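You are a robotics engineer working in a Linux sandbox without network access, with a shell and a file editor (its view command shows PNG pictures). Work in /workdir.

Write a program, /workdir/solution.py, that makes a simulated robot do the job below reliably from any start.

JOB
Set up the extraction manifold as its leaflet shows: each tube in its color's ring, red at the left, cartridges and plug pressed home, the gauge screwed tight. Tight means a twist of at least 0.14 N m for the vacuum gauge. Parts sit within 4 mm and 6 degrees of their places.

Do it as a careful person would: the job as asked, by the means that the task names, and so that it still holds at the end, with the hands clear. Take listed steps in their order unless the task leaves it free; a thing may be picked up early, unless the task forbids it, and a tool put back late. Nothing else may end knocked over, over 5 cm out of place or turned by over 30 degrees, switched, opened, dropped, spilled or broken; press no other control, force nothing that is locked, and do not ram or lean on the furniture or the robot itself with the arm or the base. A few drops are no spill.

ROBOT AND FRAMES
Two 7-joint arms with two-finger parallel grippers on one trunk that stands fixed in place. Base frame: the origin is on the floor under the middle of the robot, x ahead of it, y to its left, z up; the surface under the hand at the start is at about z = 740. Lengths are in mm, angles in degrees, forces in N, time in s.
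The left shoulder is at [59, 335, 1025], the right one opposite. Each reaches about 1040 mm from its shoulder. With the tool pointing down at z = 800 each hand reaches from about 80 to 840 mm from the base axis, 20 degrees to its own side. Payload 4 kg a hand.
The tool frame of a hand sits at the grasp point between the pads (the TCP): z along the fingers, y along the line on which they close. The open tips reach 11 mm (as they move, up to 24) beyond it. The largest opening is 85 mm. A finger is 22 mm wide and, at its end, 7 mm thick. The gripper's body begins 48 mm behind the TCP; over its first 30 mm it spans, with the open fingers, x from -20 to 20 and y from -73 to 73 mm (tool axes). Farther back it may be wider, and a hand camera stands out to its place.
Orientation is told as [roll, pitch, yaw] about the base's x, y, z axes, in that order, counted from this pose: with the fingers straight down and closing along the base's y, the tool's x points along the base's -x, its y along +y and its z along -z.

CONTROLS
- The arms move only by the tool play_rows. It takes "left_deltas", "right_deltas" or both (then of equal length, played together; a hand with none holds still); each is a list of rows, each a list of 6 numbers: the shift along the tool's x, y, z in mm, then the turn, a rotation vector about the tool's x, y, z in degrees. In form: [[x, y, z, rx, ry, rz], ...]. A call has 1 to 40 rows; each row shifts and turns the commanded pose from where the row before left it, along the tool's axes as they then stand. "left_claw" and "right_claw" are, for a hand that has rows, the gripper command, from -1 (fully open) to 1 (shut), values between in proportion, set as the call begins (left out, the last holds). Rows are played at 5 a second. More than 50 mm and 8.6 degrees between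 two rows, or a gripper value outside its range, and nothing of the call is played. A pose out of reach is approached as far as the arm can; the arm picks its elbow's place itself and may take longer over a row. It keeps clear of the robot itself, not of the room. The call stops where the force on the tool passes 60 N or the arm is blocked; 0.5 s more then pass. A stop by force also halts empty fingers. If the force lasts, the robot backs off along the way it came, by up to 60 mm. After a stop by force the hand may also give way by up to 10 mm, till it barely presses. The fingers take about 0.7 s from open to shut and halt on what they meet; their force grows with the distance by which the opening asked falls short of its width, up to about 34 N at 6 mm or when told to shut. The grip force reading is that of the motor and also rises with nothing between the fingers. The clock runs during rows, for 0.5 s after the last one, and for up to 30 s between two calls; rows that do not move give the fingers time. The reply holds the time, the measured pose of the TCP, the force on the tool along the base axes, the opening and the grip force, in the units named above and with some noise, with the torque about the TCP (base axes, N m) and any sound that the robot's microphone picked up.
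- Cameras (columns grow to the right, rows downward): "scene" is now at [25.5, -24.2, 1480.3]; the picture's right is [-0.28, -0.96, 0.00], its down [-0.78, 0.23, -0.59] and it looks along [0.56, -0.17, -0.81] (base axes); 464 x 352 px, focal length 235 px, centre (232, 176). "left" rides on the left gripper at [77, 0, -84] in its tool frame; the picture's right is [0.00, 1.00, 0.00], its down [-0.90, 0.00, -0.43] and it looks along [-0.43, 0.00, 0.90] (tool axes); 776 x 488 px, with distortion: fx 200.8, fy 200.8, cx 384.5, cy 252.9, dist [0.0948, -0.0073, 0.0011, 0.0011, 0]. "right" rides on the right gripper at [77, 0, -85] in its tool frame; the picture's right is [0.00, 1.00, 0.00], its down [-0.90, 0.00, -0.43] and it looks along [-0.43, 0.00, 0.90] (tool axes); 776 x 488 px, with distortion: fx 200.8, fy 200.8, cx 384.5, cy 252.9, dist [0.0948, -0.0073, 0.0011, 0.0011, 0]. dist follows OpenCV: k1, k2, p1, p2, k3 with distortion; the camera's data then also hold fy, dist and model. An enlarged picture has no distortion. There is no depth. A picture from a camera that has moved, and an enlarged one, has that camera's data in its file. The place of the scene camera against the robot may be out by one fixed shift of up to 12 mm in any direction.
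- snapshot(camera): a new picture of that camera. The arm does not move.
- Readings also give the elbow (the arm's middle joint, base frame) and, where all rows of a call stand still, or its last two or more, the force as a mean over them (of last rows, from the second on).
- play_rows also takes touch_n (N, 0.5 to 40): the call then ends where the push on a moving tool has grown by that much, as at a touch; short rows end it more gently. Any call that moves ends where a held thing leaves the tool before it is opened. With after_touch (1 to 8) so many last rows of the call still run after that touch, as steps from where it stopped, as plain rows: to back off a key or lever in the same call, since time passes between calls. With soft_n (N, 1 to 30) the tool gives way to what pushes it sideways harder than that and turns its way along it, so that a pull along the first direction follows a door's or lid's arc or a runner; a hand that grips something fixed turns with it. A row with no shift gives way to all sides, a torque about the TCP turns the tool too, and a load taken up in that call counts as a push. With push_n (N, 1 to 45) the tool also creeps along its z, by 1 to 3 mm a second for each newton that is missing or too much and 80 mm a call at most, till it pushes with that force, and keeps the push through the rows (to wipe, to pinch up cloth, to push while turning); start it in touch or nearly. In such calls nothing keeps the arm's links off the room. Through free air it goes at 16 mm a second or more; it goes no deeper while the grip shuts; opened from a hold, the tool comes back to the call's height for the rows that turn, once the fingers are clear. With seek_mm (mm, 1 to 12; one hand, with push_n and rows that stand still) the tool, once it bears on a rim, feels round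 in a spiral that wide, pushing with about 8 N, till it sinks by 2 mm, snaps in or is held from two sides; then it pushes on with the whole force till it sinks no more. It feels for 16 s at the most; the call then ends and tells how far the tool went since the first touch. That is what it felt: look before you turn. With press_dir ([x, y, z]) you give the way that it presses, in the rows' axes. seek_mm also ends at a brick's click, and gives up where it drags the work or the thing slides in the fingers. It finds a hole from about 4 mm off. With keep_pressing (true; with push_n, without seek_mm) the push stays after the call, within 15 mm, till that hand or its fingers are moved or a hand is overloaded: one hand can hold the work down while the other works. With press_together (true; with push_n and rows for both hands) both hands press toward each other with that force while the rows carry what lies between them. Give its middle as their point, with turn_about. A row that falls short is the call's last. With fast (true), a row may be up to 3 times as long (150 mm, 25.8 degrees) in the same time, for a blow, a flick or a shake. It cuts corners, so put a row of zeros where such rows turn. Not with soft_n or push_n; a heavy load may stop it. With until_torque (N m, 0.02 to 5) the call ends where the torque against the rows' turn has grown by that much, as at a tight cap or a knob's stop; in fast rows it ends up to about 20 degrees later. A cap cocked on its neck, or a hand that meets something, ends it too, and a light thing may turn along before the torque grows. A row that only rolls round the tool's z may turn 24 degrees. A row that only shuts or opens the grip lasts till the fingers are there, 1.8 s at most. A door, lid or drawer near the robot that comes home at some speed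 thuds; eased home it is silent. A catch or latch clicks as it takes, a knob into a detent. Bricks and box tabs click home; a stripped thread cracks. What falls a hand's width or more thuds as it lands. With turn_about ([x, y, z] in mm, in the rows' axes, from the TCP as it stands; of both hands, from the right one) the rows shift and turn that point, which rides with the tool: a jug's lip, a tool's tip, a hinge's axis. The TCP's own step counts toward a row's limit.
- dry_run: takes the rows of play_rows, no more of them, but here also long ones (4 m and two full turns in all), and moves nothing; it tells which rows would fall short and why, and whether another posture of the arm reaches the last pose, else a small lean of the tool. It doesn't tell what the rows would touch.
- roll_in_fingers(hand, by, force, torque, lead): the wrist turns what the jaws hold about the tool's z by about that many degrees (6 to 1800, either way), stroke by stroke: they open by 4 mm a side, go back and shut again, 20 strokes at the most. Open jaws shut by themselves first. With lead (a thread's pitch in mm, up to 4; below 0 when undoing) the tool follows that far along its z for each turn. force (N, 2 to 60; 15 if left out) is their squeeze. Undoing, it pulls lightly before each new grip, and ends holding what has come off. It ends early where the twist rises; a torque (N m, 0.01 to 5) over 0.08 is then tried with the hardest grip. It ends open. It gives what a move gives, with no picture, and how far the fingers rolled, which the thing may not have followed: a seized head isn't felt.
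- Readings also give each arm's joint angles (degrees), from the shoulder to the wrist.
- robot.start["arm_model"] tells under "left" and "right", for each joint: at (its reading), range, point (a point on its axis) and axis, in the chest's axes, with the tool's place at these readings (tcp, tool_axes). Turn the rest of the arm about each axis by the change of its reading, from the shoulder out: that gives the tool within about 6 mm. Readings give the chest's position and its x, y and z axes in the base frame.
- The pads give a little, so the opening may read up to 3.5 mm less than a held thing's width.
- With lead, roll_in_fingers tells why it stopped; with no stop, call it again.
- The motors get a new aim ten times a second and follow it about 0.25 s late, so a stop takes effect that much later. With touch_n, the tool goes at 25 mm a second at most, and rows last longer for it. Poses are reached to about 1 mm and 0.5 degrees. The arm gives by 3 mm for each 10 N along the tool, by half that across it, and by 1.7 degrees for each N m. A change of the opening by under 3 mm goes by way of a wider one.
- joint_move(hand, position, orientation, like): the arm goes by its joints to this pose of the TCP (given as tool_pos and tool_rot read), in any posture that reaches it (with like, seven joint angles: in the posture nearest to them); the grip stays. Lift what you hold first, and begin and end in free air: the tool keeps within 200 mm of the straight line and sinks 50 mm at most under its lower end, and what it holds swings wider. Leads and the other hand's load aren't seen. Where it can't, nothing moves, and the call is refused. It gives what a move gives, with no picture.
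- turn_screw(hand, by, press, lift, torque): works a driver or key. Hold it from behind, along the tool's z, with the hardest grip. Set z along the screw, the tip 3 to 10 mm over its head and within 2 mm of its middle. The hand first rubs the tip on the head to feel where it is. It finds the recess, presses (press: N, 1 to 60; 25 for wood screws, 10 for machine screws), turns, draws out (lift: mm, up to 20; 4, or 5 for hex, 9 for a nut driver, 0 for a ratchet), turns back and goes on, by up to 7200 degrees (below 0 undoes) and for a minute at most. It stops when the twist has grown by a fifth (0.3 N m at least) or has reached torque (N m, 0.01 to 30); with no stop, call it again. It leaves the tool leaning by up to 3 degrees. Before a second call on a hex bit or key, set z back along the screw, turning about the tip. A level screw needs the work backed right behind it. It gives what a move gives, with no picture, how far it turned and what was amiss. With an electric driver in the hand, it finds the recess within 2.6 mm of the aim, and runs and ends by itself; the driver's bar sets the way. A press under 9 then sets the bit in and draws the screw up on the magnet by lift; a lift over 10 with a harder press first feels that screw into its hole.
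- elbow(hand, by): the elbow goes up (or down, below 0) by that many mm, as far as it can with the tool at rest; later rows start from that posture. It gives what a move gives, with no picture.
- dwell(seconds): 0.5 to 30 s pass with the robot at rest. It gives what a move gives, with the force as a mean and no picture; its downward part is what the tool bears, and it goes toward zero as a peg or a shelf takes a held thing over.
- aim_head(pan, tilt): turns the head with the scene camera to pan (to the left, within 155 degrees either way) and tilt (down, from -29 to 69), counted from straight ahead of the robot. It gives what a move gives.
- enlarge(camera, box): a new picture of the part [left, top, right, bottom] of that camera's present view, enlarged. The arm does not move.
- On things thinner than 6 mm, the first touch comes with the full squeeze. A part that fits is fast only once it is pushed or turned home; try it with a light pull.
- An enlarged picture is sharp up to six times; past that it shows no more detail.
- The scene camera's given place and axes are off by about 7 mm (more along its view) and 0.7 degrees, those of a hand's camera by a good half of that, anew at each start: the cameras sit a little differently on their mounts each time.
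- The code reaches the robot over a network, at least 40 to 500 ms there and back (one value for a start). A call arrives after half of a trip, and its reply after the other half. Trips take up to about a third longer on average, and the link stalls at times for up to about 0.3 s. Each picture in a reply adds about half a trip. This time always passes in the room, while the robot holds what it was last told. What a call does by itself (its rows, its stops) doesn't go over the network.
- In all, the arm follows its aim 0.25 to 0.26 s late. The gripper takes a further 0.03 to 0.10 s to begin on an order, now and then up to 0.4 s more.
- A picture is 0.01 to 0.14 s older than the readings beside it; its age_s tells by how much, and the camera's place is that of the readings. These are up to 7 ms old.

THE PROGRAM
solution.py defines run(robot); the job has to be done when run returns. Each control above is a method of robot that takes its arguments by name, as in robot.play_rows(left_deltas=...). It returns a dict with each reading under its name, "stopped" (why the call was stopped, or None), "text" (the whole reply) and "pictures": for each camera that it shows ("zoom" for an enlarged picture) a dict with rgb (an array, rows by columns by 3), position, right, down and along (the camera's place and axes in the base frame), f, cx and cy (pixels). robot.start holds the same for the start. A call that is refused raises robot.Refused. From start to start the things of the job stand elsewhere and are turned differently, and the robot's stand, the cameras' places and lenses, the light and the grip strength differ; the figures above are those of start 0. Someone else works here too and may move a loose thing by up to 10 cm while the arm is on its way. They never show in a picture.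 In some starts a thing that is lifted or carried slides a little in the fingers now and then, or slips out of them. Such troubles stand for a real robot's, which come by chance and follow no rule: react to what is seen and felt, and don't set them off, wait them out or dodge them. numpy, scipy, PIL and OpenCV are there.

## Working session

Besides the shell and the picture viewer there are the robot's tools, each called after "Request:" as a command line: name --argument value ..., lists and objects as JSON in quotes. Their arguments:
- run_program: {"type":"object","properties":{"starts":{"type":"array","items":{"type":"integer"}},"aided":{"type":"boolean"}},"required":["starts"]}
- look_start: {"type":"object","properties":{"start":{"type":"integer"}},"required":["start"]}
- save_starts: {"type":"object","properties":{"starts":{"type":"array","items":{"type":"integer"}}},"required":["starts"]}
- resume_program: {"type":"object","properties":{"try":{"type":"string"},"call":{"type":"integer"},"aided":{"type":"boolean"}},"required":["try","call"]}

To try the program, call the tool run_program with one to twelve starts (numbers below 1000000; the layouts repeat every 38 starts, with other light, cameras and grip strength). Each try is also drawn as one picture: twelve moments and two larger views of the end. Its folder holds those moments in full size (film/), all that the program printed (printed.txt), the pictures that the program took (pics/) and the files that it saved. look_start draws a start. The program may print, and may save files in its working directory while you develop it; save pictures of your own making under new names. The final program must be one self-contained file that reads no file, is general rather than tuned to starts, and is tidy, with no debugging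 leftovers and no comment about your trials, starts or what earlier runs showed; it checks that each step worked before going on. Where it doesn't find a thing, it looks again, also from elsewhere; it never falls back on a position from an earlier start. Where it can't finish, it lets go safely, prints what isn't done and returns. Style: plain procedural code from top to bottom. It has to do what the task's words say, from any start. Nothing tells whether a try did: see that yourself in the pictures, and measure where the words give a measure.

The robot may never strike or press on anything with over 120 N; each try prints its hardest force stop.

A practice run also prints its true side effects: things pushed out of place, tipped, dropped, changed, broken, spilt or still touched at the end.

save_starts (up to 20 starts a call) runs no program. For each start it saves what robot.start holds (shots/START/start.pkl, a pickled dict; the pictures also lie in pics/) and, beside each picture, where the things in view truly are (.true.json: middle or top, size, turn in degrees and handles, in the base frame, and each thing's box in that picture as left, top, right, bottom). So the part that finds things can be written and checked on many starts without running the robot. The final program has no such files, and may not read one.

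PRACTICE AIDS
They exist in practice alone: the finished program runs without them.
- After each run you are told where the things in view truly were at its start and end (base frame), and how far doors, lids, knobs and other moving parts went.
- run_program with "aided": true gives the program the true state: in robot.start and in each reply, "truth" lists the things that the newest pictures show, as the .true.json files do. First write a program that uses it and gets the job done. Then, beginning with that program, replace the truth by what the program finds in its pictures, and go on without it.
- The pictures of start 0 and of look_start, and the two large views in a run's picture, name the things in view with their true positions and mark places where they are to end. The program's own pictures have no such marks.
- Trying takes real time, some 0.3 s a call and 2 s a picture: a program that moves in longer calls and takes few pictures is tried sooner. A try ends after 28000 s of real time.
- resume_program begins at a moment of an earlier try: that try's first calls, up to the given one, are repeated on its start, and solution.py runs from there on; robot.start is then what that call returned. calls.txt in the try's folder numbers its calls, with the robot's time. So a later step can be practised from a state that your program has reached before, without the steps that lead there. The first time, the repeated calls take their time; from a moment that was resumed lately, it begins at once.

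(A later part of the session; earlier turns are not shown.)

```bash
cd /workdir && cat src/30_vision.py
```

```text
# ---------------------------------------------------------------- seeing

FLAT = np.array([50, 50, 0.05, 0.02, 0.02, 20])     # the freedom of a thing that stays at its height and tilt
LOOSE = np.array([50, 50, 50, 30, 30, 30])


def shade_maps(rgb):
    """One map for each shade, white-balanced on the greys, scaled so that a clear edge is a step of about 1."""
    image = cv2.GaussianBlur(rgb.astype(np.float32), (0, 0), 0.8) + 10
    for spread in (0.3, 0.12):
        tints = (image / image.mean(2, keepdims=True))[::4, ::4]
        greys = tints[np.ptp(tints, axis=2) < spread]
        if len(greys) > 100:
            image /= np.median(greys, axis=0)
    light = image.mean(2)
    chroma = (image - light[..., None]) / (light[..., None] + 25)
    maps = []
    for rgb in HUES.values():
        hue = unit(np.array(rgb) - np.mean(rgb))
        maps.append(np.maximum(chroma @ hue - 1.5 * np.abs(chroma @ np.cross(hue, unit(np.ones(3)))), 0) / 0.15)
    return np.array([*maps, np.log(light) / 0.2, -np.log(light) / 0.2], np.float32)


def new_view(hand, picture):
    camera = shift(*picture["position"])
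    camera[:3, :3] = Rotation.from_matrix(np.array([picture[k] for k in ("right", "down", "along")]).T).as_matrix()
    return {"hand": hand, "camera": camera, "f": picture["f"], "centre": np.array([picture["cx"], picture["cy"]]) - 0.5,
            "maps": shade_maps(picture["rgb"]), "hidden": np.zeros(picture["rgb"].shape[:2], np.uint8), "spots": {}}


def camera_of(view):
    return view["camera"] @ state["mount"][view["hand"]]


def project(view, points):
    """Pixels of points, their depth, and whether they are in the picture."""
    local = (points - spot(camera_of(view))) @ camera_of(view)[:3, :3]
    depth = np.maximum(local[..., 2], 1)
    pixels = local[..., :2] / depth[..., None] * view["f"] + view["centre"]
    inside = (depth > 30) & (pixels > 3).all(-1) & (pixels < np.array(view["maps"].shape[:0:-1]) - 4).all(-1)
    return pixels, depth, inside


def covered(view, bodies):
    """The view without what lies behind these convex bodies, each given by its points."""
    hidden = view["hidden"].copy()
    for points in bodies:
        cv2.fillConvexPoly(hidden, cv2.convexHull(project(view, points)[0].clip(-5000, 5000).astype(np.int32)), 1)
    return view | {"hidden": cv2.dilate(hidden, np.ones((7, 7), np.uint8))}


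def trace(outline, pose, view):
    """An outline as a view would show it: points, pixels, pixel normals, pixels per mm, and two masks."""
    x, y, z, radius, angle, spun, upright = outline.T[:7]
    eye = spot(inverse(pose) @ camera_of(view))[..., None, :]
    angle = angle + spun * np.arctan2(eye[..., 1] - y, eye[..., 0] - x)
    radial = np.stack([np.cos(angle), np.sin(angle), 0 * angle], -1)
    local = outline[:, :3] + radius[:, None] * radial
    out, face, back = (outline[:, k, None] * radial + outline[:, k + 1, None] * UP for k in (7, 9, 11))
    sight = unit(eye - local)
    across = np.cross(np.where(upright[:, None] > 0, UP, np.cross(UP, radial)), sight)
    facing = (dot(face, sight) > outline[:, 13]) & (dot(back, sight) <= 0) & (norm(across) > 0.3)
    across = across * np.sign(dot(across, out))[..., None] @ np.swapaxes(pose[..., :3, :3], -1, -2)
    points = carry(pose, local)
    pixels, depth, inside = project(view, points)
    column, row = np.moveaxis((pixels * inside[..., None]).astype(int), -1, 0)
    shown = facing & inside & (view["hidden"][row, column] == 0)
    return points, pixels, unit(across @ camera_of(view)[:3, :2]), view["f"] / depth, facing, shown


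def rough_match(outline, poses, view, reach=2.5):
    """For each pose, the share of the outline that lies within `reach` of a fitting edge, and the share in view."""
    _, pixels, normals, scale, facing, shown = trace(outline, poses, view)
    ends = np.rint(pixels + np.multiply.outer([-reach, reach], normals * scale[..., None])).astype(int)
    height, width = view["maps"].shape[1:]
    rows, columns = ends[..., 1].clip(0, height - 1), ends[..., 0].clip(0, width - 1)
    inner, outer = view["maps"][outline[:, 14].astype(int), rows, columns]
    count = np.maximum(facing.sum(-1), 1)
    return (np.clip(inner - outer, -0.5, 1) * shown).sum(-1) / count, shown.sum(-1) / count


def find_edges(outline, pose, view, reach):
    """The edges of the picture that lie within `reach` mm of an outline."""
    points, pixels, normals, scale, facing, shown = trace(outline, pose, view)
    pixels, normals, shade = pixels[shown], normals[shown], outline[shown, 14]
    span = np.maximum(reach * scale[shown], 2.5)
    offsets = span[:, None] * np.linspace(-1, 1, 21)

    def level(gap):
        at = pixels[:, None] + (offsets + gap)[..., None] * normals[:, None]
        return map_coordinates(view["maps"], [shade[:, None] + 0 * offsets, at[..., 1], at[..., 0]],
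                               order=1, mode="nearest")

    gap = np.clip(0.5 * scale[shown], 1.2, 2.5)[:, None]
    fall = level(-gap) - level(gap)
    crests = fall[:, 1:-1] * (fall[:, 1:-1] >= np.maximum(fall[:, :-2], fall[:, 2:]))
    best = (np.sqrt(np.maximum(crests, 0)) * np.exp(-0.7 * np.linspace(-0.9, 0.9, 19) ** 2)).argmax(1) + 1
    before, peak, after = (fall[np.arange(len(best)), best + k] for k in (-1, 0, 1))
    fine = np.clip(0.5 * (before - after) / np.minimum(before - 2 * peak + after, -1e-6), -1, 1)
    offset = (best + fine - 10) / 10 * span
    return {"local": carry(inverse(pose), points[shown]), "pixels": pixels + offset[:, None] * normals,
            "normals": normals, "weight": np.clip(peak / 0.6, 0, 1) * (peak >= np.maximum(before, after)),
            "shown": shown, "miss": offset / np.maximum(scale[shown], 1.0), "share": shown.sum() / max(facing.sum(), 1)}


def match(kind, pose, views):
    """How well the views bear out this pose (about 1 for a clear sight), and in how many views' worth the thing is."""
    edges = [find_edges(KINDS[kind]["outline"], pose, view, 2.0) for view in views]
    hits = sum(e["share"] * (e["weight"] * np.exp(-(e["miss"] / 1.2) ** 2)).mean() for e in edges if e["share"])
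    seen = sum(e["share"] for e in edges)
    return hits / max(seen, 0.3) / KINDS[kind]["clear"], seen


def edge_equations(edges, pose, pivot, view, reach):
    """Weighted pixel errors of the edges, and how they change as the thing moves about `pivot` or the camera moves."""
    camera = camera_of(view)
    points = carry(pose, edges["local"])
    pixels, depth, _ = project(view, points)
    error = dot(edges["pixels"] - pixels, edges["normals"])
    slant = -dot(edges["normals"], pixels - view["centre"]) / view["f"]
    pull = np.c_[edges["normals"], slant] * (view["f"] / depth)[:, None] @ camera[:3, :3].T
    noise = np.maximum(0.25 * view["f"] / depth, 0.5)
    weight = edges["weight"] / noise / np.sqrt(1 + (error / (0.8 * reach * noise)) ** 2) ** 1.5
    by_thing, by_camera = (np.c_[pull @ axes[:3, :3], np.radians(np.cross(points - spot(axes), pull)) @ axes[:3, :3]]
                           for axes in (pivot, camera))
    return error * weight, by_thing * weight[:, None], -by_camera * weight[:, None]


def fit(kind, pose, views, freedom, reaches=(4, 2.5, 1.5, 1), pivot=None):
    """Moves a pose onto the views' edges. `freedom` is the doubt in mm and degrees along and about a pivot's axes."""
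    pivot = shift(*middle(kind, pose)) if pivot is None else pivot
    rest, step = inverse(pivot) @ pose, np.zeros(6)
    stiffness = np.diag(1 / np.square(freedom))
    for reach in reaches:
        found = [(find_edges(KINDS[kind]["outline"], pose, view, reach), view) for view in views]
        for _ in range(3):
            parts = [edge_equations(e, pose, pivot @ shift(*step[:3]), view, reach) for e, view in found]
            errors, slopes = (np.concatenate([part[k] for part in parts]) for k in (0, 1))
            step += np.linalg.solve(slopes.T @ slopes + stiffness, slopes.T @ errors - stiffness @ step)
            pose = pivot @ nudge(step) @ rest
    return pose


def spot_map(view, shade, size):
    """How much each pixel looks like the middle of a patch of this shade and size."""
    if (shade, size) not in view["spots"]:
        sigma = size * view["f"] / (spot(view["camera"])[2] - TABLE - 20)
        image = cv2.resize(view["maps"][SHADES.index(shade)], None, fx=0.5, fy=0.5, interpolation=cv2.INTER_AREA)
        view["spots"][shade, size] = (cv2.GaussianBlur(image, (0, 0), sigma / 2)
                                      - cv2.GaussianBlur(image, (0, 0), sigma * 1.2))
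    return view["spots"][shade, size]


def spot_rays(view, shade, size, most):
    """The rays to the strongest patches on the bench, each scaled to fall by 1."""
    image = spot_map(view, shade, size)
    rows, columns = np.nonzero((image >= cv2.dilate(image, np.ones((7, 7)))) & (image > 0.05))
    pixels = np.c_[columns, rows][np.argsort(-image[rows, columns])] * 2 + 0.5
    rays = np.c_[(pixels - view["centre"]) / view["f"], np.ones(len(pixels))] @ camera_of(view)[:3, :3].T
    rays = rays[rays[:, 2] < -0.2]
    rays = rays / -rays[:, 2:]
    eye = spot(camera_of(view))
    return rays[on_bench(eye + rays * (eye[2] - TABLE - 40))][:most]


def on_bench(points):
    ahead = carry(inverse(things["leaflet"]), points)
    before_leaflet = (ahead[..., 2] > 2) | (ahead[..., 1] > 210)
    return (points[..., 0] > 220) & (np.abs(points[..., 1] + 80) < 620) & before_leaflet


def distinct(poses, scores, most, apart):
    """Numbers of the best poses, no two of which put the origin and the tips of their axes within `apart`."""
    tips = carry(poses, np.vstack([np.zeros(3), 50 * np.eye(3)]))
    picked, scores = [], scores.copy()
    while len(picked) < most and len(scores) and scores.max() > 0:
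        picked.append(scores.argmax())
        scores[norm(tips - tips[picked[-1]]).max(1) < apart] = 0
    return picked


def search_flat(kind, view, freedom):
    """The best pose in one view for a thing that stands on the table, and how well it matches."""
    outline, eye = KINDS[kind]["outline"], spot(camera_of(view))
    poses = []
    for shade, size, anchor in KINDS[kind]["marks"]:
        points = eye + spot_rays(view, shade, size, 7) * (eye[2] - TABLE - anchor[2])
        poses.append(shift(*points.T)[:, None] @ turn("z", np.arange(0, 360, 3)) @ shift(*-np.array(anchor)))
    poses = np.concatenate(poses).reshape(-1, 4, 4)
    poses = poses[np.argsort(-rough_match(outline[::5], poses, view, 3.5)[0])[:300]]
    fits = [fit(kind, pose, [view], freedom, (6, 4, 2.5, 1.5))
            for pose in poses[distinct(poses, rough_match(outline, poses, view, 3.0)[0], 4, 8)]]
    scores = [np.prod(match(kind, pose, [view])) for pose in fits]
    return (fits[np.argmax(scores)], max(scores)) if fits else (None, 0)


def search_large(kind, views, freedom=FLAT):
    """The pose on the table that most views agree on, and those views, each with the pose that it shows."""
    found = [(*search_flat(kind, view, freedom), view) for view in views]
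    found = [item for item in found if item[1] > 0.3]
    if not found:
        return None, []
    support = [own + sum(score for other, score, _ in found if norm(spot(other) - spot(pose)) < 25)
               for pose, own, _ in found]
    best, agreeing = found[np.argmax(support)][0], []
    for pose, _, view in found:
        pose = pose @ turn("z", 180 * (kind == "lid" and pose[:3, 0] @ best[:3, 0] < 0))
        if norm(spot(pose) - spot(best)) < 25 and pose[:3, 0] @ best[:3, 0] > 0.99:
            agreeing.append((view, pose))
    return shift(*spot(best)[:2], TABLE) @ turn("z", yaw_of(best)), agreeing


def resting_guesses(kind, view):
    """The likeliest poses on the table for each patch that may belong to a round part: (score, pose, ray)."""
    tilt, heading = np.concatenate([grid([tilt], np.arange(0, 360, step)) for tilt, step in (
        (0, 360), (14, 60), (32, 24), (52, 15), (70, 12), (88, 8), (105, 15), (180, 360))], 1)
    attitudes = turn("z", heading) @ turn("y", tilt)
    axes, eye = attitudes[:, :3, 2], spot(camera_of(view))
    guesses = []
    for shade, size, height, radius, most in KINDS[kind]["marks"]:
        for ray in spot_rays(view, shade, size, most):
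            marks = axes * height + radius * unit(axes * (axes @ ray)[:, None] - ray)
            falls = eye[2] - TABLE + lowest_point(kind, attitudes) - marks[:, 2]
            poses = shift(*(eye + falls[:, None] * ray - marks).T) @ attitudes
            scores = rough_match(KINDS[kind]["outline"][::2], poses, view, 2.5)[0]
            guesses += [(scores[k], poses[k], ray) for k in distinct(poses, scores, 3, 30)]
    return guesses


def search_round(kind, views):
    """Poses of a round part in any attitude that the views agree on, the best first."""
    guesses = sorted((guess for view in views for guess in resting_guesses(kind, view)), key=lambda g: -g[0])[:90]
    if not guesses:
        return []
    lifts = np.arange(0, 50, 3.5)
    poses = np.array([shift(*np.outer(-ray, lifts)) @ pose for _, pose, ray in guesses])
    hits, seen = np.sum([rough_match(KINDS[kind]["outline"], poses, view, 3.0) for view in views], axis=0)
    poses, scores = poses.reshape(-1, 4, 4), (hits / (seen + 0.7) - lifts / 1000).ravel()
    fits = []
    for pose in poses[distinct(poses, scores, 24, 14)]:
        near = [view for view in views if project(view, middle(kind, pose))[2]]
        pose = fit(kind, pose, near, LOOSE, (4, 2.5, 1.5)) if near else pose
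        score, seen = match(kind, pose, near)
        if lowest_point(kind, pose) > TABLE - 3 and seen > 1.2 and on_bench(middle(kind, pose)):
            fits.append((score * seen / (seen + 0.3) - 0.1 * (tilt_of(pose) > 120) + 0.1 * in_socket(pose), pose))
    log(kind, [(round(score, 2), middle(kind, pose).round()) for score, pose in sorted(fits, key=lambda item: -item[0])[:6]])  # dev
    return [pose for score, pose in sorted(fits, key=lambda item: -item[0]) if score > 0.55]


def in_socket(pose):
    foot = carry(inverse(things.get("holder", np.eye(4))), [spot(pose)])[0]
    return tilt_of(pose) < 10 and norm(foot - np.c_[WIDE_SOCKETS, np.full(8, 5)]).min() < 5


def search_leaflet(views):
    """The leaflet leans back behind the work: first its foot, then its sides."""
    x, yaw = grid(np.arange(650, 950, 2.5), np.arange(-10, 10.1, 0.7))
    poses = shift(x, -150, TABLE + 4.5) @ turn("z", yaw) @ turn("y", -60)
    scores = sum(rough_match(frame("light", 0, 0, 260, 0, "first", 12), poses, view)[0] for view in views)
    if scores.max() > 1:
        poses = poses[scores.argmax()] @ shift(y=np.arange(-250, 300, 2))
        scores = sum(rough_match(frame("light", 0, 200, 210, 0, "long", 10), poses, view)[0] for view in views)
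        things["leaflet"] = poses[scores.argmax() if scores.max() > 0.7 else -1]


def calibrate(views):
    """Finds the large things in every view, then fits their places and the two cameras' mounts together."""
    poses, sightings = {}, []
    for kind in LARGE:
        best, agreeing = search_large(kind, views, FLAT + [0, 0, 8, 0.5, 0.5, 0])
        for view, pose in agreeing:
            poses[kind] = best
            sightings.append((kind, view, find_edges(KINDS[kind]["outline"], pose, view, 1.5)))
    names = [*HANDS, *poses]
    stiffness = np.diag(1 / np.r_[np.tile([6, 6, 6, 0.6, 0.6, 0.6], 2), np.tile(FLAT, len(poses))] ** 2)
    for reach in (30, 10, 3, 1.5, 1.5, 1, 1):
        if reach < 3:
            sightings = [(kind, view, find_edges(KINDS[kind]["outline"], poses[kind], view, reach))
                         for kind, view, _ in sightings]
        normal, gain = stiffness.copy(), np.zeros(len(stiffness))
        gain[:12] = -stiffness[:12, :12] @ np.concatenate([step_between(np.eye(4), state["mount"][h]) for h in HANDS])
        for kind, view, edges in sightings:
            errors, by_thing, by_camera = edge_equations(edges, poses[kind], poses[kind], view, reach)
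            slopes = np.zeros((len(errors), len(names), 6))
            slopes[:, names.index(kind)], slopes[:, names.index(view["hand"])] = by_thing, by_camera
            slopes = slopes.reshape(len(errors), len(gain))
            normal += slopes.T @ slopes
            gain += slopes.T @ errors
        for name, step in zip(names, np.linalg.solve(normal, gain).reshape(-1, 6)):
            if name in HANDS:
                state["mount"][name] = state["mount"][name] @ nudge(step)
            else:
                poses[name] = poses[name] @ shift(*step[:2]) @ turn("z", step[5])
    things.update(poses)


def relocate(name, pose):
    """Notes a thing's new pose; what has been put into it goes along."""
    change = pose @ inverse(things.get(name, pose))
    things[name] = pose
    for other in state["placed"]:
        if KINDS[kind_of(other)]["base"] == name:
            relocate(other, change @ things[other])


def settled(kind, pose):
    """A round part's pose with its y axis level; one that stands on a flat end stands straight."""
    axis = pose[:3, 2]
    if kind != "cartridge" and abs(axis[2]) > np.cos(np.radians(6)):
        axis = UP * np.sign(axis[2])
    return along(middle(kind, pose), axis) @ shift(*-middle(kind, np.eye(4)))


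def refresh(views):
    """Brings every loose thing up to date. What no view shows is forgotten."""
    loose = [name for name in LARGE + ROUND if name != state["held"] and not is_placed(name)]
    for name in loose:
        kind = kind_of(name)
        pose = fit(kind, things[name], views, FLAT if name in LARGE else LOOSE) if name in things else None
        score, seen = (0, 0) if pose is None else match(kind, pose, views)
        if name in LARGE and score < 0.85:
            other = search_large(kind, views)[0]
            other = None if other is None else fit(kind, other, views, FLAT)
            if other is not None and match(kind, other, views)[0] > score:
                pose, (score, seen) = other, match(kind, other, views)
        log("refresh", name, round(score, 2), round(seen, 1))  # dev
        if score > (0.45 if name in LARGE else 0.65) and seen > (0.5 if name in LARGE else 1.2):
            relocate(name, pose if name in LARGE else settled(kind, pose))
        elif name != "tank" or not state["placed"]:
            things.pop(name, None)
    for kind, names in itertools.groupby([name for name in loose if name in ROUND and name not in things], kind_of):
        names = list(names)
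        for pose in search_round(kind, views):
            if names and clearance(pose, np.r_[middle(kind, np.eye(4)), 0][None]) > (1 if kind == "plug" else 3):
                things[names.pop(0)] = settled(kind, pose)
    return [name for name in loose if name not in things]


def track(name, view):
    """Fits a thing anew to one close view and returns how far it has moved. One that is gone must be searched for."""
    kind = kind_of(name)
    pose = fit(kind, things[name], [view], np.array([4, 4, 0.1, 0.05, 0.05, 4]))
    score, seen = match(kind, pose, [view])
    moved = norm(middle(kind, pose) - middle(kind, things[name]))
    log("track", name, "%.2f %.2f" % (score, seen), middle(kind, pose) - middle(kind, things[name]), view["number"])  # dev
    if score > (0.7 if name in LARGE else 0.55):
        relocate(name, pose)
        return moved
    if seen > 0.3 and name not in state["doubted"]:
        state["doubted"].add(name)
        raise lost(f"the {name} is not where it was")
    return 0


def lost(reason):
    state["stale"] = True
    return Setback(reason)


def track_held(view, tool):
    """Measures how the held thing sits in the fingers and returns how far its ends have slid."""
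    kind = kind_of(state["held"])
    outline, before, pads = KINDS[kind]["outline"], tool @ state["grip"], tool @ shift(z=15)
    freedom = np.array([1, 0.3, 4, 0.3, 1, 0.3] if "tube" in kind else [2, 0.3, 2, 0.3, 4, 0.3])
    x, z, pitch = grid(np.arange(-12, 13, 2), np.arange(-12, 19, 3), np.arange(-30, 31, 3))
    poses = pads @ shift(x, 0, z) @ turn("y", pitch) @ inverse(pads) @ before
    scores = rough_match(outline[::2], poses, view, 1.5)[0] - (np.abs(x) + np.abs(z) + np.abs(pitch)) / 400
    fits = [fit(kind, pose, [view], freedom, (2.5, 1.5, 1, 1), pads)
            for pose in (before, *poses[distinct(poses, scores, 3, 5)])]
    matches = np.array([match(kind, pose, [view])[0] for pose in fits])
    best = np.argmax(matches + 0.12 * (np.arange(len(fits)) == 0))
    log("held", kind, matches, step_between(pads, fits[best] @ inverse(before) @ pads), view["number"])  # dev
    if matches[best] < 0.4:
        return 0
    state["grip"] = inverse(tool) @ fits[best]
    ends = np.vstack(hulls(kind))
    return norm(carry(fits[best], ends) - carry(before, ends)).max()
```

```bash
cd /workdir && cat src/40_arm.py src/50_plan.py src/60_move.py dev/devtail.py dev/build.py
```

```text
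# ---------------------------------------------------------------- the arms

JOINT_SIGNS = {"left": np.array([-1, 1, 1, 1, 1, 1, 1]), "right": np.array([1, 1, -1, 1, -1, 1, -1])}


def reading(hand, what):
    return np.array(state["reply"][f"{hand}_{what}"], float)


def tool_pose(hand):
    pose = shift(*reading(hand, "tool_pos"))
    pose[:3, :3] = Rotation.from_euler("xyz", reading(hand, "tool_rot"), degrees=True).as_matrix()
    return pose @ FINGERS_DOWN


def chain(hand, joints):
    """The tool's pose for joint readings."""
    arm = state["arm"][hand]
    q = np.moveaxis(np.asarray(joints, float) * JOINT_SIGNS[hand], -1, 0)
    elbow = shift(*arm["shoulder"]) @ turn("z", q[0]) @ turn("y", q[1]) @ turn("z", q[2]) @ shift(z=arm["upper"])
    wrist = elbow @ turn("y", q[3]) @ turn("z", q[4]) @ shift(z=arm["fore"])
    return wrist @ turn("y", q[5]) @ turn("z", q[6] + arm["roll"]) @ shift(z=arm["hand"])


def learn_arms(start):
    state["arm"] = {}
    for hand in HANDS:
        model = start["arm_model"][hand]
        points = np.array(model["point"]) @ np.array(start["chest axes"]) + start["chest position"]
        arm = state["arm"][hand] = {
            "shoulder": points[1], "upper": norm(points[3] - points[1]), "fore": norm(points[5] - points[3]),
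            "hand": norm(np.array(model["tcp"]) - model["point"][5]), "range": np.array(model["range"]), "roll": 0.0}
        arm["roll"] = yaw_of(inverse(chain(hand, reading(hand, "joint angles"))) @ tool_pose(hand))


def postures(hand, tools):
    """Joint readings for tool poses, for several places of the elbow, with a cost for each."""
    arm = state["arm"][hand]
    side = 1 if hand == "left" else -1
    swing = np.array([-30, -15, 0, 15, 30, 45, 60])
    reach = spot(tools, z=-arm["hand"]) - arm["shoulder"]
    span, ahead = norm(reach), unit(reach)
    a, b = arm["upper"], arm["fore"]
    foot = np.clip((a * a - b * b + span * span) / (2 * span), -a, a)
    top = unit(UP - ahead * ahead[:, 2:])
    out = (np.cos(np.radians(swing))[:, None] * top[:, None]
           + side * np.sin(np.radians(swing))[:, None] * np.cross(top, ahead)[:, None])
    upper = ahead[:, None] * foot[:, None, None] + out * np.sqrt(a * a - foot * foot)[:, None, None]
    axes = along(np.zeros(3), unit(upper))
    fore = np.einsum("nkji,nkj->nki", axes[..., :3, :3], unit(reach[:, None] - upper))
    axes = axes @ along(np.zeros(3), fore)
    rest = np.swapaxes(axes, -1, -2)[..., :3, :3] @ (tools @ turn("z", -arm["roll"]))[:, None, :3, :3]
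    q = np.degrees(np.stack([
        np.arctan2(upper[..., 1], upper[..., 0]), np.arccos(np.clip(upper[..., 2] / a, -1, 1)),
        np.arctan2(fore[..., 1], fore[..., 0]), np.arccos(np.clip(fore[..., 2], -1, 1)),
        np.arctan2(rest[..., 1, 2], rest[..., 0, 2]), np.arccos(np.clip(rest[..., 2, 2], -1, 1)),
        np.arctan2(rest[..., 2, 1], -rest[..., 2, 0])], -1)) * JOINT_SIGNS[hand]
    room = np.minimum(q - arm["range"][:, 0], arm["range"][:, 1] - q)
    room[..., 3] = np.minimum(q[..., 3] - 12, room[..., 3])
    room[..., 5] = np.minimum(q[..., 5] - 18, room[..., 5])
    room[..., [4, 6]] -= 6
    cost = (np.clip(1 - room / 25, 0, None) ** 2).sum(-1) * 3 + ((swing - 10) / 40) ** 2
    cost += (q[..., 0] / 90) ** 4 + (q[..., 2] / 110) ** 4
    off_trunk = norm((reach + arm["shoulder"])[:, None, :2]) > 260
    return q, np.where((room.min(-1) > 6) & (upper[..., 2] > 60) & off_trunk, cost, np.inf)


def solve_arm(hand, stations):
    """The best posture for each run of tool poses (runs, stations, 4, 4): joints at each station, and cost."""
    runs, count = stations.shape[:2]
    q, cost = postures(hand, stations.reshape(-1, 4, 4))
    q, cost = q.reshape(runs, count, -1, 7), cost.reshape(runs, count, -1).max(1)
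    if count > 1:
        cost[np.abs(np.diff(q, axis=1)).max((1, 3)) > 50] = np.inf
    best = cost.argmin(1)
    return q[np.arange(runs), :, best], cost[np.arange(runs), best]



# ---------------------------------------------------------------- choosing grips and paths

GAP = 8.0       # how much wider than a thing the fingers open
BACK = 65.0     # how far behind a grip the hand stops to look
SPINS = turn("z", np.arange(0, 360, 15))
FINGER = np.array(      # balls: x, out from the pad's face, back from the tip, radius
    [(x, 3.5, back, 3.5) for x in (-7.5, 0, 7.5) for back in (3.5, 12, 22, 33)]
    + [(x, out, 0.8, 0.8) for x in (-10.2, 10.2) for out in (0.8, 6.2)]
    + [(x, 8.5, back, 5) for x in (-2.5, 2.5) for back in (11, 22, 34)]
    + [(x, 6.5, back, 6.5) for x in (-13, 13) for back in (47, 59)] + [(0, 15, 50, 11), (0, 24, 66, 16)])
PALM = np.array(        # balls: x, y, z, radius
    [(0, y, -68, 22) for y in (-48, -24, 0, 24, 48)] + [(-36, y, -92, 30) for y in (-14, 14)]
    + [(88, 0, -95, 32), (52, 0, -108, 26), (0, 0, -112, 45), (0, 0, -160, 48), (0, 0, -215, 55), (0, 0, -300, 65)])


def finger_reach(width):
    return np.interp(width, [30, 40, 85], [24, 22.7, 11])


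def hand_balls(width):
    """Balls (x, y, z, radius) that fill the hand at an opening, in the tool's frame."""
    width = np.asarray(width, float)[..., None]
    x, out, back, radius = FINGER.T
    fingers = [np.stack(np.broadcast_arrays(x, side * (width / 2 + out), finger_reach(width) - back, radius), -1)
               for side in (-1, 1)]
    return np.concatenate([*fingers, np.broadcast_to(PALM, width.shape[:-1] + PALM.shape)], -2)


def height_over_table(poses, balls):
    return (dot(poses[..., None, 2, :3], balls[..., :3]) - balls[..., 3]).min(-1) + poses[..., 2, 3] - TABLE


def round_grips(kind, low, high, radius, thorough):
    """Grips on one section of a round part; the longer the line that the pads bear on, the better."""
    heights = np.arange(high - 1.25, low, -4)
    height, depth, pitch = grid(heights, (-2, 0.5, 3, 5.5, 8, 12), np.arange(-140, 141, 10))
    tips = shift(z=height) @ turn("y", pitch) @ FINGERS_DOWN @ shift(z=depth)
    line = carry(inverse(tips), np.outer(np.arange(low + 0.25, high, 0.5), UP))
    bite = 0.5 * ((np.abs(line[..., 0]) < 9) & (line[..., 2] < -2) & (line[..., 2] > -35)).sum(-1)
    tools = tips @ shift(z=-finger_reach(2 * radius))
    solids = KINDS[kind]["solids"] + np.outer(KINDS[kind]["solids"][:, 6] > radius, [0, 0, -2, 2, 0, 0, 2])
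    free = bite >= min(high - low, 5)
    for back, opening in ((0, 1), (10, GAP)):
        balls = hand_balls(2 * radius + opening)
        free &= (gap_to(solids, carry(tools @ shift(z=-back), balls[:, :3])) > balls[:, 3]).all(-1)
    unseen = np.exp(-((pitch - 36) / 20) ** 2) * KINDS[kind]["length"] / 60
    cost = 8 / (np.minimum(bite, 16) + 1) + 0.7 * (np.minimum(np.abs(pitch), 90) / 50) ** 2 + unseen
    cost = np.where(free, cost + 0.02 * (high - tips[:, 2, 3]), np.inf)
    if not thorough:
        least = np.tile(cost.reshape(len(heights), -1).min(0), len(heights))
        free &= (cost == least) & (np.abs(pitch) <= 60)
    return tools[free], np.full(free.sum(), 2.0 * radius), pitch[free], cost[free]


@functools.cache
def grips(kind, thorough):
    """Ways to hold a thing: the tool's poses in its frame, the widths between the pads, the pitches and the costs."""
    if kind == "rack":      # by one post, with the camera over the rings
        end, x, pitch = grid((0, 180), (77, 80, 83), np.arange(-24, 25, 8))
        tools = turn("z", end) @ shift(x, 0, 70) @ turn("y", pitch) @ FINGERS_DOWN @ shift(z=-12)
        return tools, np.full(len(x), 24.0), pitch, (pitch / 16) ** 2 + np.abs(x - 81) / 6
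    if kind == "lid":       # by the middle of the port bar
        pitch = np.arange(-32, 33, 8)
        tools = shift(z=29.5 + 11 * np.abs(np.sin(np.radians(pitch)))) @ turn("y", pitch) @ FINGERS_DOWN @ shift(z=-24)
        return tools, np.full(len(pitch), 26.0), pitch, (pitch / 16) ** 2
    sections = [round_grips(kind, *hold, thorough) for hold in KINDS[kind]["holds"]]
    return [np.concatenate(column) for column in zip(*sections)]


def spun(kind, poses):
    """The poses, each followed by those that the thing's symmetry makes the same."""
    turns = {"rack": SPINS[:1], "lid": SPINS[::12]}.get(kind, SPINS)
    return (np.reshape(poses, (-1, 1, 4, 4)) @ turns).reshape(-1, 4, 4)


def crowding(name, tools, widths, rise):
    """The cost of closeness for a hand that comes along its fingers, shuts on a thing, and rises."""
    floor = height_over_table(tools, hand_balls(widths + GAP))
    gaps = np.where(floor > 0.8, 25.0, 0.0)
    for back, up, opening in ((0, 0, GAP), (0, 0, 0), (14, 0, GAP), (32, 0, GAP), (BACK, 0, GAP),
                              (0, rise / 5, 0), (0, rise / 2, 0)):
        open_ = gaps > 0.6
        poses = shift(z=up) @ tools[open_] @ shift(z=-back)
        gaps[open_] = np.minimum(gaps[open_], clearance(poses, hand_balls(widths[open_] + opening), [name]))
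    closeness = 3 * np.exp(-gaps.clip(0) / 3) + np.exp(-gaps.clip(0) / 12) + np.exp(-floor.clip(0) / 2)
    return np.where(gaps > 0.6, closeness, np.inf)


def stances(name, poses, tools, widths, rise, hands=HANDS):
    """For each hand, pose of a thing and grip: the cost, and the joints behind the grip, at it and over it."""
    shape = (len(hands), len(poses), len(tools))
    tools, widths = (poses[:, None] @ tools).reshape(-1, 4, 4), np.tile(widths, len(poses))
    room = crowding(name, tools, widths, rise)
    fits = np.isfinite(room)
    costs, joints = np.full((len(hands), len(room)), np.inf), np.zeros((len(hands), len(room), 3, 7))
    stations = np.stack([tools[fits] @ shift(z=-BACK), tools[fits], shift(z=rise) @ tools[fits]], 1)
    for k, hand in enumerate(hands if fits.any() else ()):
        joints[k, fits], costs[k, fits] = solve_arm(hand, stations)
    costs += room + state["chance"].random(costs.shape) * min(0.4 * state["attempt"], 1.5)
    return costs.reshape(shape), joints.reshape(*shape, 3, 7)


def plan_pick(name, places, rise, onward=0):
    """The best hand and grip that take a thing and can also bring it to one of these places (all spins given)."""
    plan = best_grip(name, places, rise, onward, False)
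    return plan if plan["cost"] < 4 else min(plan, best_grip(name, places, rise, onward, True), key=cost_of)


def cost_of(plan):
    return plan["cost"]


def best_grip(name, places, rise, onward, thorough):
    tools, widths, pitches, grip_costs = grips(kind_of(name), thorough)
    poses = spun(kind_of(name), things[name])
    here, joints = stances(name, poses, tools, widths, 45)
    here += grip_costs + 0.7 * (np.array(HANDS) != state["hand"])[:, None, None]
    families = np.arange(len(tools)) if name in LARGE else 100 * pitches + widths
    tried = [np.where(families == family, costs, np.inf) for costs in here.min(1) for family in np.unique(families)]
    tried = np.unique([costs.argmin() for costs in tried if np.isfinite(costs.min())])
    if not len(tried) or not len(places):
        return {"cost": np.inf}
    there, later = stances(name, places, tools[tried], widths[tried], rise)
    there += np.reshape(onward, (-1, 1))
    side, k = np.unravel_index((here[..., tried].min(1) + there.min(1)).argmin(), (2, len(tried)))
    turning = np.abs(joints[side, :, tried[k], None, 2] - later[side, :, k, 2]).max(-1)
    total = here[side, :, tried[k], None] + there[side, :, k] + 0.003 * turning
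    spin = total.min(1).argmin()
    return {"cost": total.min(), "name": name, "hand": HANDS[side], "width": widths[tried[k]],
            "tool": poses[spin] @ tools[tried[k]], "joints": joints[side, spin, tried[k], 0]}


def plan_put(places, rise, onward=0):
    """The number of the best of these places for the held thing, and the joints over it."""
    hand = state["hand"]
    costs, joints = stances(state["held"], places, inverse(state["grip"])[None], [state["width"]], rise, [hand])
    joints = joints[0, :, 0, 2]
    costs = costs.ravel() + onward + 0.003 * np.abs(joints - reading(hand, "joint angles")).max(-1)
    log("put cost %.1f" % costs.min())  # dev
    return (costs.argmin(), joints[costs.argmin()]) if np.isfinite(costs).any() else (None, None)


def free_seats(name):
    """The seats that are left for a thing, with all its spins."""
    kind = KINDS[kind_of(name)]
    seats = things[kind["base"]] @ shift(*np.transpose(kind["seats"]))
    taken = [spot(things[other]) for other in state["placed"] if kind_of(other) == kind_of(name)]
    return spun(kind_of(name), [seat for seat in seats if all(norm(spot(seat) - at) > 15 for at in taken)])


def resting_places(name):
    """Where a thing can wait: a tube in a free socket, anything else on a free patch that both hands reach."""
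    kind = kind_of(name)
    if "tube" in kind and "holder" in things:
        sockets = things["holder"] @ shift(*np.transpose(WIDE_SOCKETS), 5)
        return sockets[clearance(sockets, np.array([[0, 0, 50, 0]]), [name]) > 12]
    patches = shift(*grid(np.arange(400, 661, 20), np.arange(-340, 361, 20)), TABLE)
    size = 125 if name in LARGE else 70
    ring = carry(SPINS[::2], [(radius, 0, 20) for radius in (size / 3, size / 1.5, size)]).reshape(-1, 3)
    room = clearance(patches, np.c_[ring, np.full(len(ring), 15)], [name])
    patch = patches[np.argmax(room.clip(-30, 10) - norm(spot(patches)[:, :2] - (500, 0)) / 40)]
    if name in LARGE:
        return patch @ SPINS[::3]
    lying = patch @ SPINS[::3] @ turn("y", 87 if kind == "cartridge" else 90) @ shift(*-middle(kind, np.eye(4)))
    return shift(z=TABLE - lowest_point(kind, lying)) @ lying


def waiting_places(name):
    """Resting places with all their spins, and what it would cost to bring the thing from each to its seat."""
    kind, pose = kind_of(name), things[name]
    rests, onward = resting_places(name), []
    for things[name] in rests:
        onward.append(min(plan_pick(name, free_seats(name), KINDS[kind]["rise"])["cost"], 30))
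    things[name] = pose
    places = spun(kind, rests)
    return places, np.repeat(onward, len(places) // len(rests))


def hand_and_load(hand):
    balls = hand_balls(reading(hand, "gripper_width"))
    if state["held"] and hand == state["hand"]:
        corners = np.vstack(hulls(kind_of(state["held"])))
        points = np.vstack([corners * scale for scale in ((1, 1, 1), (0.6, 1, 1), (0.2, 1, 1), (1, 1, 0.5))])
        balls = np.vstack([balls, np.c_[carry(state["grip"], points), np.ones(len(points))]])
    return balls


def nearest_posture(hand, poses, joints, extra=0):
    """Of some poses, the one with a good posture near these joints: (pose, joints), or None."""
    q, cost = postures(hand, poses)
    cost = cost + np.abs(q - joints).max(-1) / 15 + np.reshape(extra, (-1, 1))
    k, swing = np.unravel_index(cost.argmin(), cost.shape)
    return (poses[k], q[k, swing]) if np.isfinite(cost.min()) else None


def plan_route(hand, goal):
    """Stops (pose, joints) that lead the hand up, over everything on the bench, and down to a goal."""
    balls, start = hand_and_load(hand), (tool_pose(hand), reading(hand, "joint angles"))
    routes = [[goal]] if np.abs(goal[1] - start[1]).max() < 10 else []
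    for height, retreat in ((135, 0), (215, 0), (215, 60), (300, 0), (300, 120)):
        routes.append([goal])
        for pose, joints in (goal, start):
            rise = max(height - height_over_table(pose, balls), 0)
            inward = unit((state["arm"][hand]["shoulder"] - spot(pose)) * (1, 1, 0))
            moves = np.outer(np.array([0, 0.3, 0.7]) * rise + retreat, inward) + rise * UP
            stop = nearest_posture(hand, shift(*moves.T) @ pose, joints, (0, 1, 2))
            routes[-1][:0] = [stop] if stop and rise + retreat > 8 else []
    margins = []
    for route in routes:
        joints = [start[1], *[stop[1] for stop in route]]
        path = chain(hand, np.concatenate([np.linspace(a, b, 16) for a, b in zip(joints, joints[1:])]))
        gaps = np.minimum(clearance(path, balls), height_over_table(path, balls))
        far = np.minimum(norm(spot(path) - spot(path[0])), norm(spot(path) - spot(path[-1])))
        wanted = np.minimum(min(gaps[0], gaps[-1], 6) - 2 + far / 8, 20)
        margins.append(min((gaps - wanted).min(), 0))
    log("route", np.argmax(margins) - len(routes) + 5, np.round(margins))  # dev
    return routes[np.argmax(margins)]


# ---------------------------------------------------------------- moving and looking

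PARKING = {"left": (330, 480, 1080), "right": (330, -600, 1080)}
OUTLOOKS = {    # for each hand: where its camera stands, what it looks at, and how it is turned
    "right": [((450, -380, 1160), (590, -400), -30), ((450, -30, 1160), (570, -90), -90),
              ((620, -200, 1160), (570, -150), -180), ((550, -490, 1140), (560, -370), 90)],
    "left": [((420, -90, 1160), (500, -60), 90), ((520, 150, 1160), (680, 140), 30),
             ((620, 10, 1160), (560, 20), 180), ((630, 290, 1120), (660, 130), -90)]}


def note(reply):
    """Keeps a reply's readings and sounds, and notices when the held thing has left the fingers."""
    state["reply"] = reply
    state["calls"] += 1  # dev
    heard = [line for line in reply["text"].splitlines() if line.startswith("heard")]
    state["heard"] += " ".join(heard)
    if heard or reply["stopped"]: log("  !", heard, (reply["stopped"] or "")[:110])  # dev
    if state["held"]:
        name, hand = state["held"], state["hand"]
        things[name] = tool_pose(hand) @ state["grip"]
        if reading(hand, "gripper_width") < 0.6 * state["width"]:
            state["held"] = None
            del things[name]
            raise lost(f"the {name} has slipped out of the fingers")
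    return reply


def play(hand, rows, claw=None, **options):
    options[hand + "_deltas"] = [[float(value) for value in row] for row in rows]
    if claw is not None:
        options[hand + "_claw"] = float(claw)
    reply = state["robot"].play_rows(**options)
    state["reply"] = reply
    if reply["stopped"] or "push_n" in options:
        state["aim"][hand] = tool_pose(hand)
    return note(reply)


def follow(hand, poses, exact=False, **options):
    """Plays a row for each pose. An exact move also makes up for how far the hand is off its aim."""
    start = tool_pose(hand) if exact else state["aim"][hand]
    state["aim"][hand] = state["aim"][hand] @ inverse(start) @ poses[-1]
    return play(hand, [step_between(a, b) for a, b in zip([start, *poses], poses)], **options)


def glide(hand, pose, stride=25, **options):
    start = state["aim"][hand]
    step = step_between(start, pose)
    count = int(min(max(norm(step[:3]) / stride, norm(step[3:]) / 6), 39)) + 1
    return follow(hand, [start @ nudge(step * (k + 1) / count) for k in range(count)], **options)


def set_fingers(hand, width):
    """Opens the fingers to a width, or shuts them with their whole force at 0."""
    play(hand, [np.zeros(6)], claw=np.clip((42.3 - width) / 43, -1, 1) if width else 1)


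def swing(hand, pose, joints):
    """Moves by the joints; a path that bows far from the straight line is taken in halves."""
    start = reading(hand, "joint angles")
    path = chain(hand, np.linspace(start, joints, 13))
    points = spot(path)
    bow, sag = norm(points - np.linspace(points[0], points[-1], 13)).max(), min(points[[0, -1], 2]) - points[:, 2].min()
    if bow > 150 or sag > 30:
        swing(hand, path[6], (start + joints) / 2)
        swing(hand, pose, joints)
        return
    angles = Rotation.from_matrix((pose @ FINGERS_DOWN)[:3, :3]).as_euler("xyz", degrees=True)
    try:
        reply = state["robot"].joint_move(hand=hand, position=spot(pose).tolist(), orientation=angles.tolist(),
                                          like=joints.tolist())
        state["reply"] = reply
        state["aim"][hand] = tool_pose(hand) if reply["stopped"] else pose
        note(reply)
    except state["robot"].Refused as refusal:
        log("REFUSED", refusal, start, joints, spot(pose))  # dev
        if np.abs(joints - start).max() > 40:
            raise Setback("the arm cannot get there") from refusal
        glide(hand, pose)
    if np.abs(reading(hand, "joint angles") - joints).max() > 15: log("posture", reading(hand, "joint angles"), joints)  # dev
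    if norm(step_between(tool_pose(hand), pose)) > 8:
        raise lost("the arm was held up on its way")


def travel(hand, pose, joints):
    for stop in plan_route(hand, (pose, joints)):
        swing(hand, *stop)


def park(hand):
    if norm(spot(tool_pose(hand)) - PARKING[hand]) > 30:
        poses = shift(*PARKING[hand]) @ SPINS @ FINGERS_DOWN
        travel(hand, *nearest_posture(hand, poses, reading(hand, "joint angles")))


def clear_way_for(hand):
    park(HANDS[1 - HANDS.index(hand)])


def look(hand, point, radius):
    """An enlarged view of what lies within a radius of a point."""
    lens, camera = state["lens"][hand]
    local = carry(inverse(tool_pose(hand) @ camera), [point])[0]
    half = np.clip(lens["f"] * radius / local[2], 140, 250) * np.array([1, 0.63])
    centre = np.clip(local[:2] / local[2] * lens["f"] + (lens["cx"], lens["cy"]), half,
                     np.array(lens["rgb"].shape[1::-1]) - half)
    box = np.r_[centre - half, centre + half].astype(int).tolist()
    state["calls"] += 1  # dev
    view = new_view(hand, state["robot"].enlarge(camera=hand, box=box)["pictures"]["zoom"])
    view["number"] = state["calls"]; dump(view)  # dev
    return view


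def past_fingers(view):
    """The view without what the fingers and the held thing hide."""
    hand = view["hand"]
    balls = hand_balls(reading(hand, "gripper_width"))[:2 * len(FINGER), None]
    skin = balls[..., :3] + balls[..., 3:] * np.vstack([np.eye(3), -np.eye(3)])
    bodies = list(carry(tool_pose(hand), skin.reshape(2, -1, 3)))
    if state["held"] and hand == state["hand"]:
        bodies += [carry(things[state["held"]], hull) for hull in hulls(kind_of(state["held"]))]
    return covered(view, bodies)


def look_from(hand, eye, target, yaw):
    """Brings a hand's camera to a place and returns its view of a point on the bench; no view if out of reach."""
    sight = unit(np.subtract(target, eye))
    camera = nudge(np.r_[eye, Rotation.align_vectors([sight], [-UP])[0].as_rotvec(degrees=True)])
    turns = np.array([0, -20, 20, -50, 50, -90, 90])
    poses = camera @ turn("z", yaw + turns) @ FINGERS_DOWN @ turn("y", 8) @ shift(-77, 0, 85)
    goal = nearest_posture(hand, poses, reading(hand, "joint angles"), np.abs(turns) / 8)
    if not goal:
        return []
    travel(hand, *goal)
    return [past_fingers(look(hand, target, 1.05 * norm(np.subtract(target, eye))))]


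def survey():
    """Looks over the bench with the free hands; while a thing is missing, again from further round."""
    views = []
    for spread in (0, 1):
        for hand in ("right", "left") if state["hand"] == "right" else HANDS:
            if not (state["held"] and hand == state["hand"]):
                clear_way_for(hand)
                for eye, target, yaw in OUTLOOKS[hand]:
                    out = spread * np.r_[np.subtract(target, (560, -70)), 0]
                    views += look_from(hand, eye + 0.3 * out - spread * np.array([50, 0, 30]),
                                       (*target, TABLE + 20) + 0.7 * out, yaw)
        if "tank" not in things:
            calibrate(views)
            search_leaflet(views)
        missing = refresh(views)
        log("survey", spread, "missing", missing, *["\n  %s %s %.0f %.0f" % (name, spot(pose), tilt_of(pose), yaw_of(pose)) for name, pose in things.items()])  # dev
        if not missing:
            break
    state["stale"] = False


np.set_printoptions(suppress=True, precision=1, linewidth=220)
LOG = []
def log(*a):
    if not LOG: LOG.append(open("log.txt", "w"))
    print("[%d %.0f]" % (state.get("calls", 0), state["reply"]["t"] if "reply" in state else 0), *a, file=LOG[0], flush=True)
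DUMPS = []
def dump(view):
    import pickle, copy
    DUMPS.append(copy.deepcopy({"number": view["number"], "hand": view["hand"], "things": things, "tool": tool_pose(view["hand"]), "opening": reading(view["hand"], "gripper_width"),
                  "state": {k: v for k, v in state.items() if k not in ("robot", "reply", "lens")}}))
    pickle.dump(DUMPS, open("dumps.pkl", "wb"))
plain_run = run
def run(robot):
    import traceback
    try: plain_run(robot)
    except Exception: log(traceback.format_exc()); raise
    log("END cpu %.0f" % time.process_time(), state["placed"], state["tight"])
import sys,glob,re
s=''.join(open(f).read() for f in sorted(glob.glob('/workdir/src/*.py')))
if 'final' in sys.argv: s=''.join(l for l in s.splitlines(True) if not l.rstrip().endswith('# dev'))
else: s+=open('/workdir/dev/devtail.py').read()
compile(s,'solution.py','exec'); open('/workdir/solution.py','w').write(s); print(len(s.splitlines()),'lines')
```

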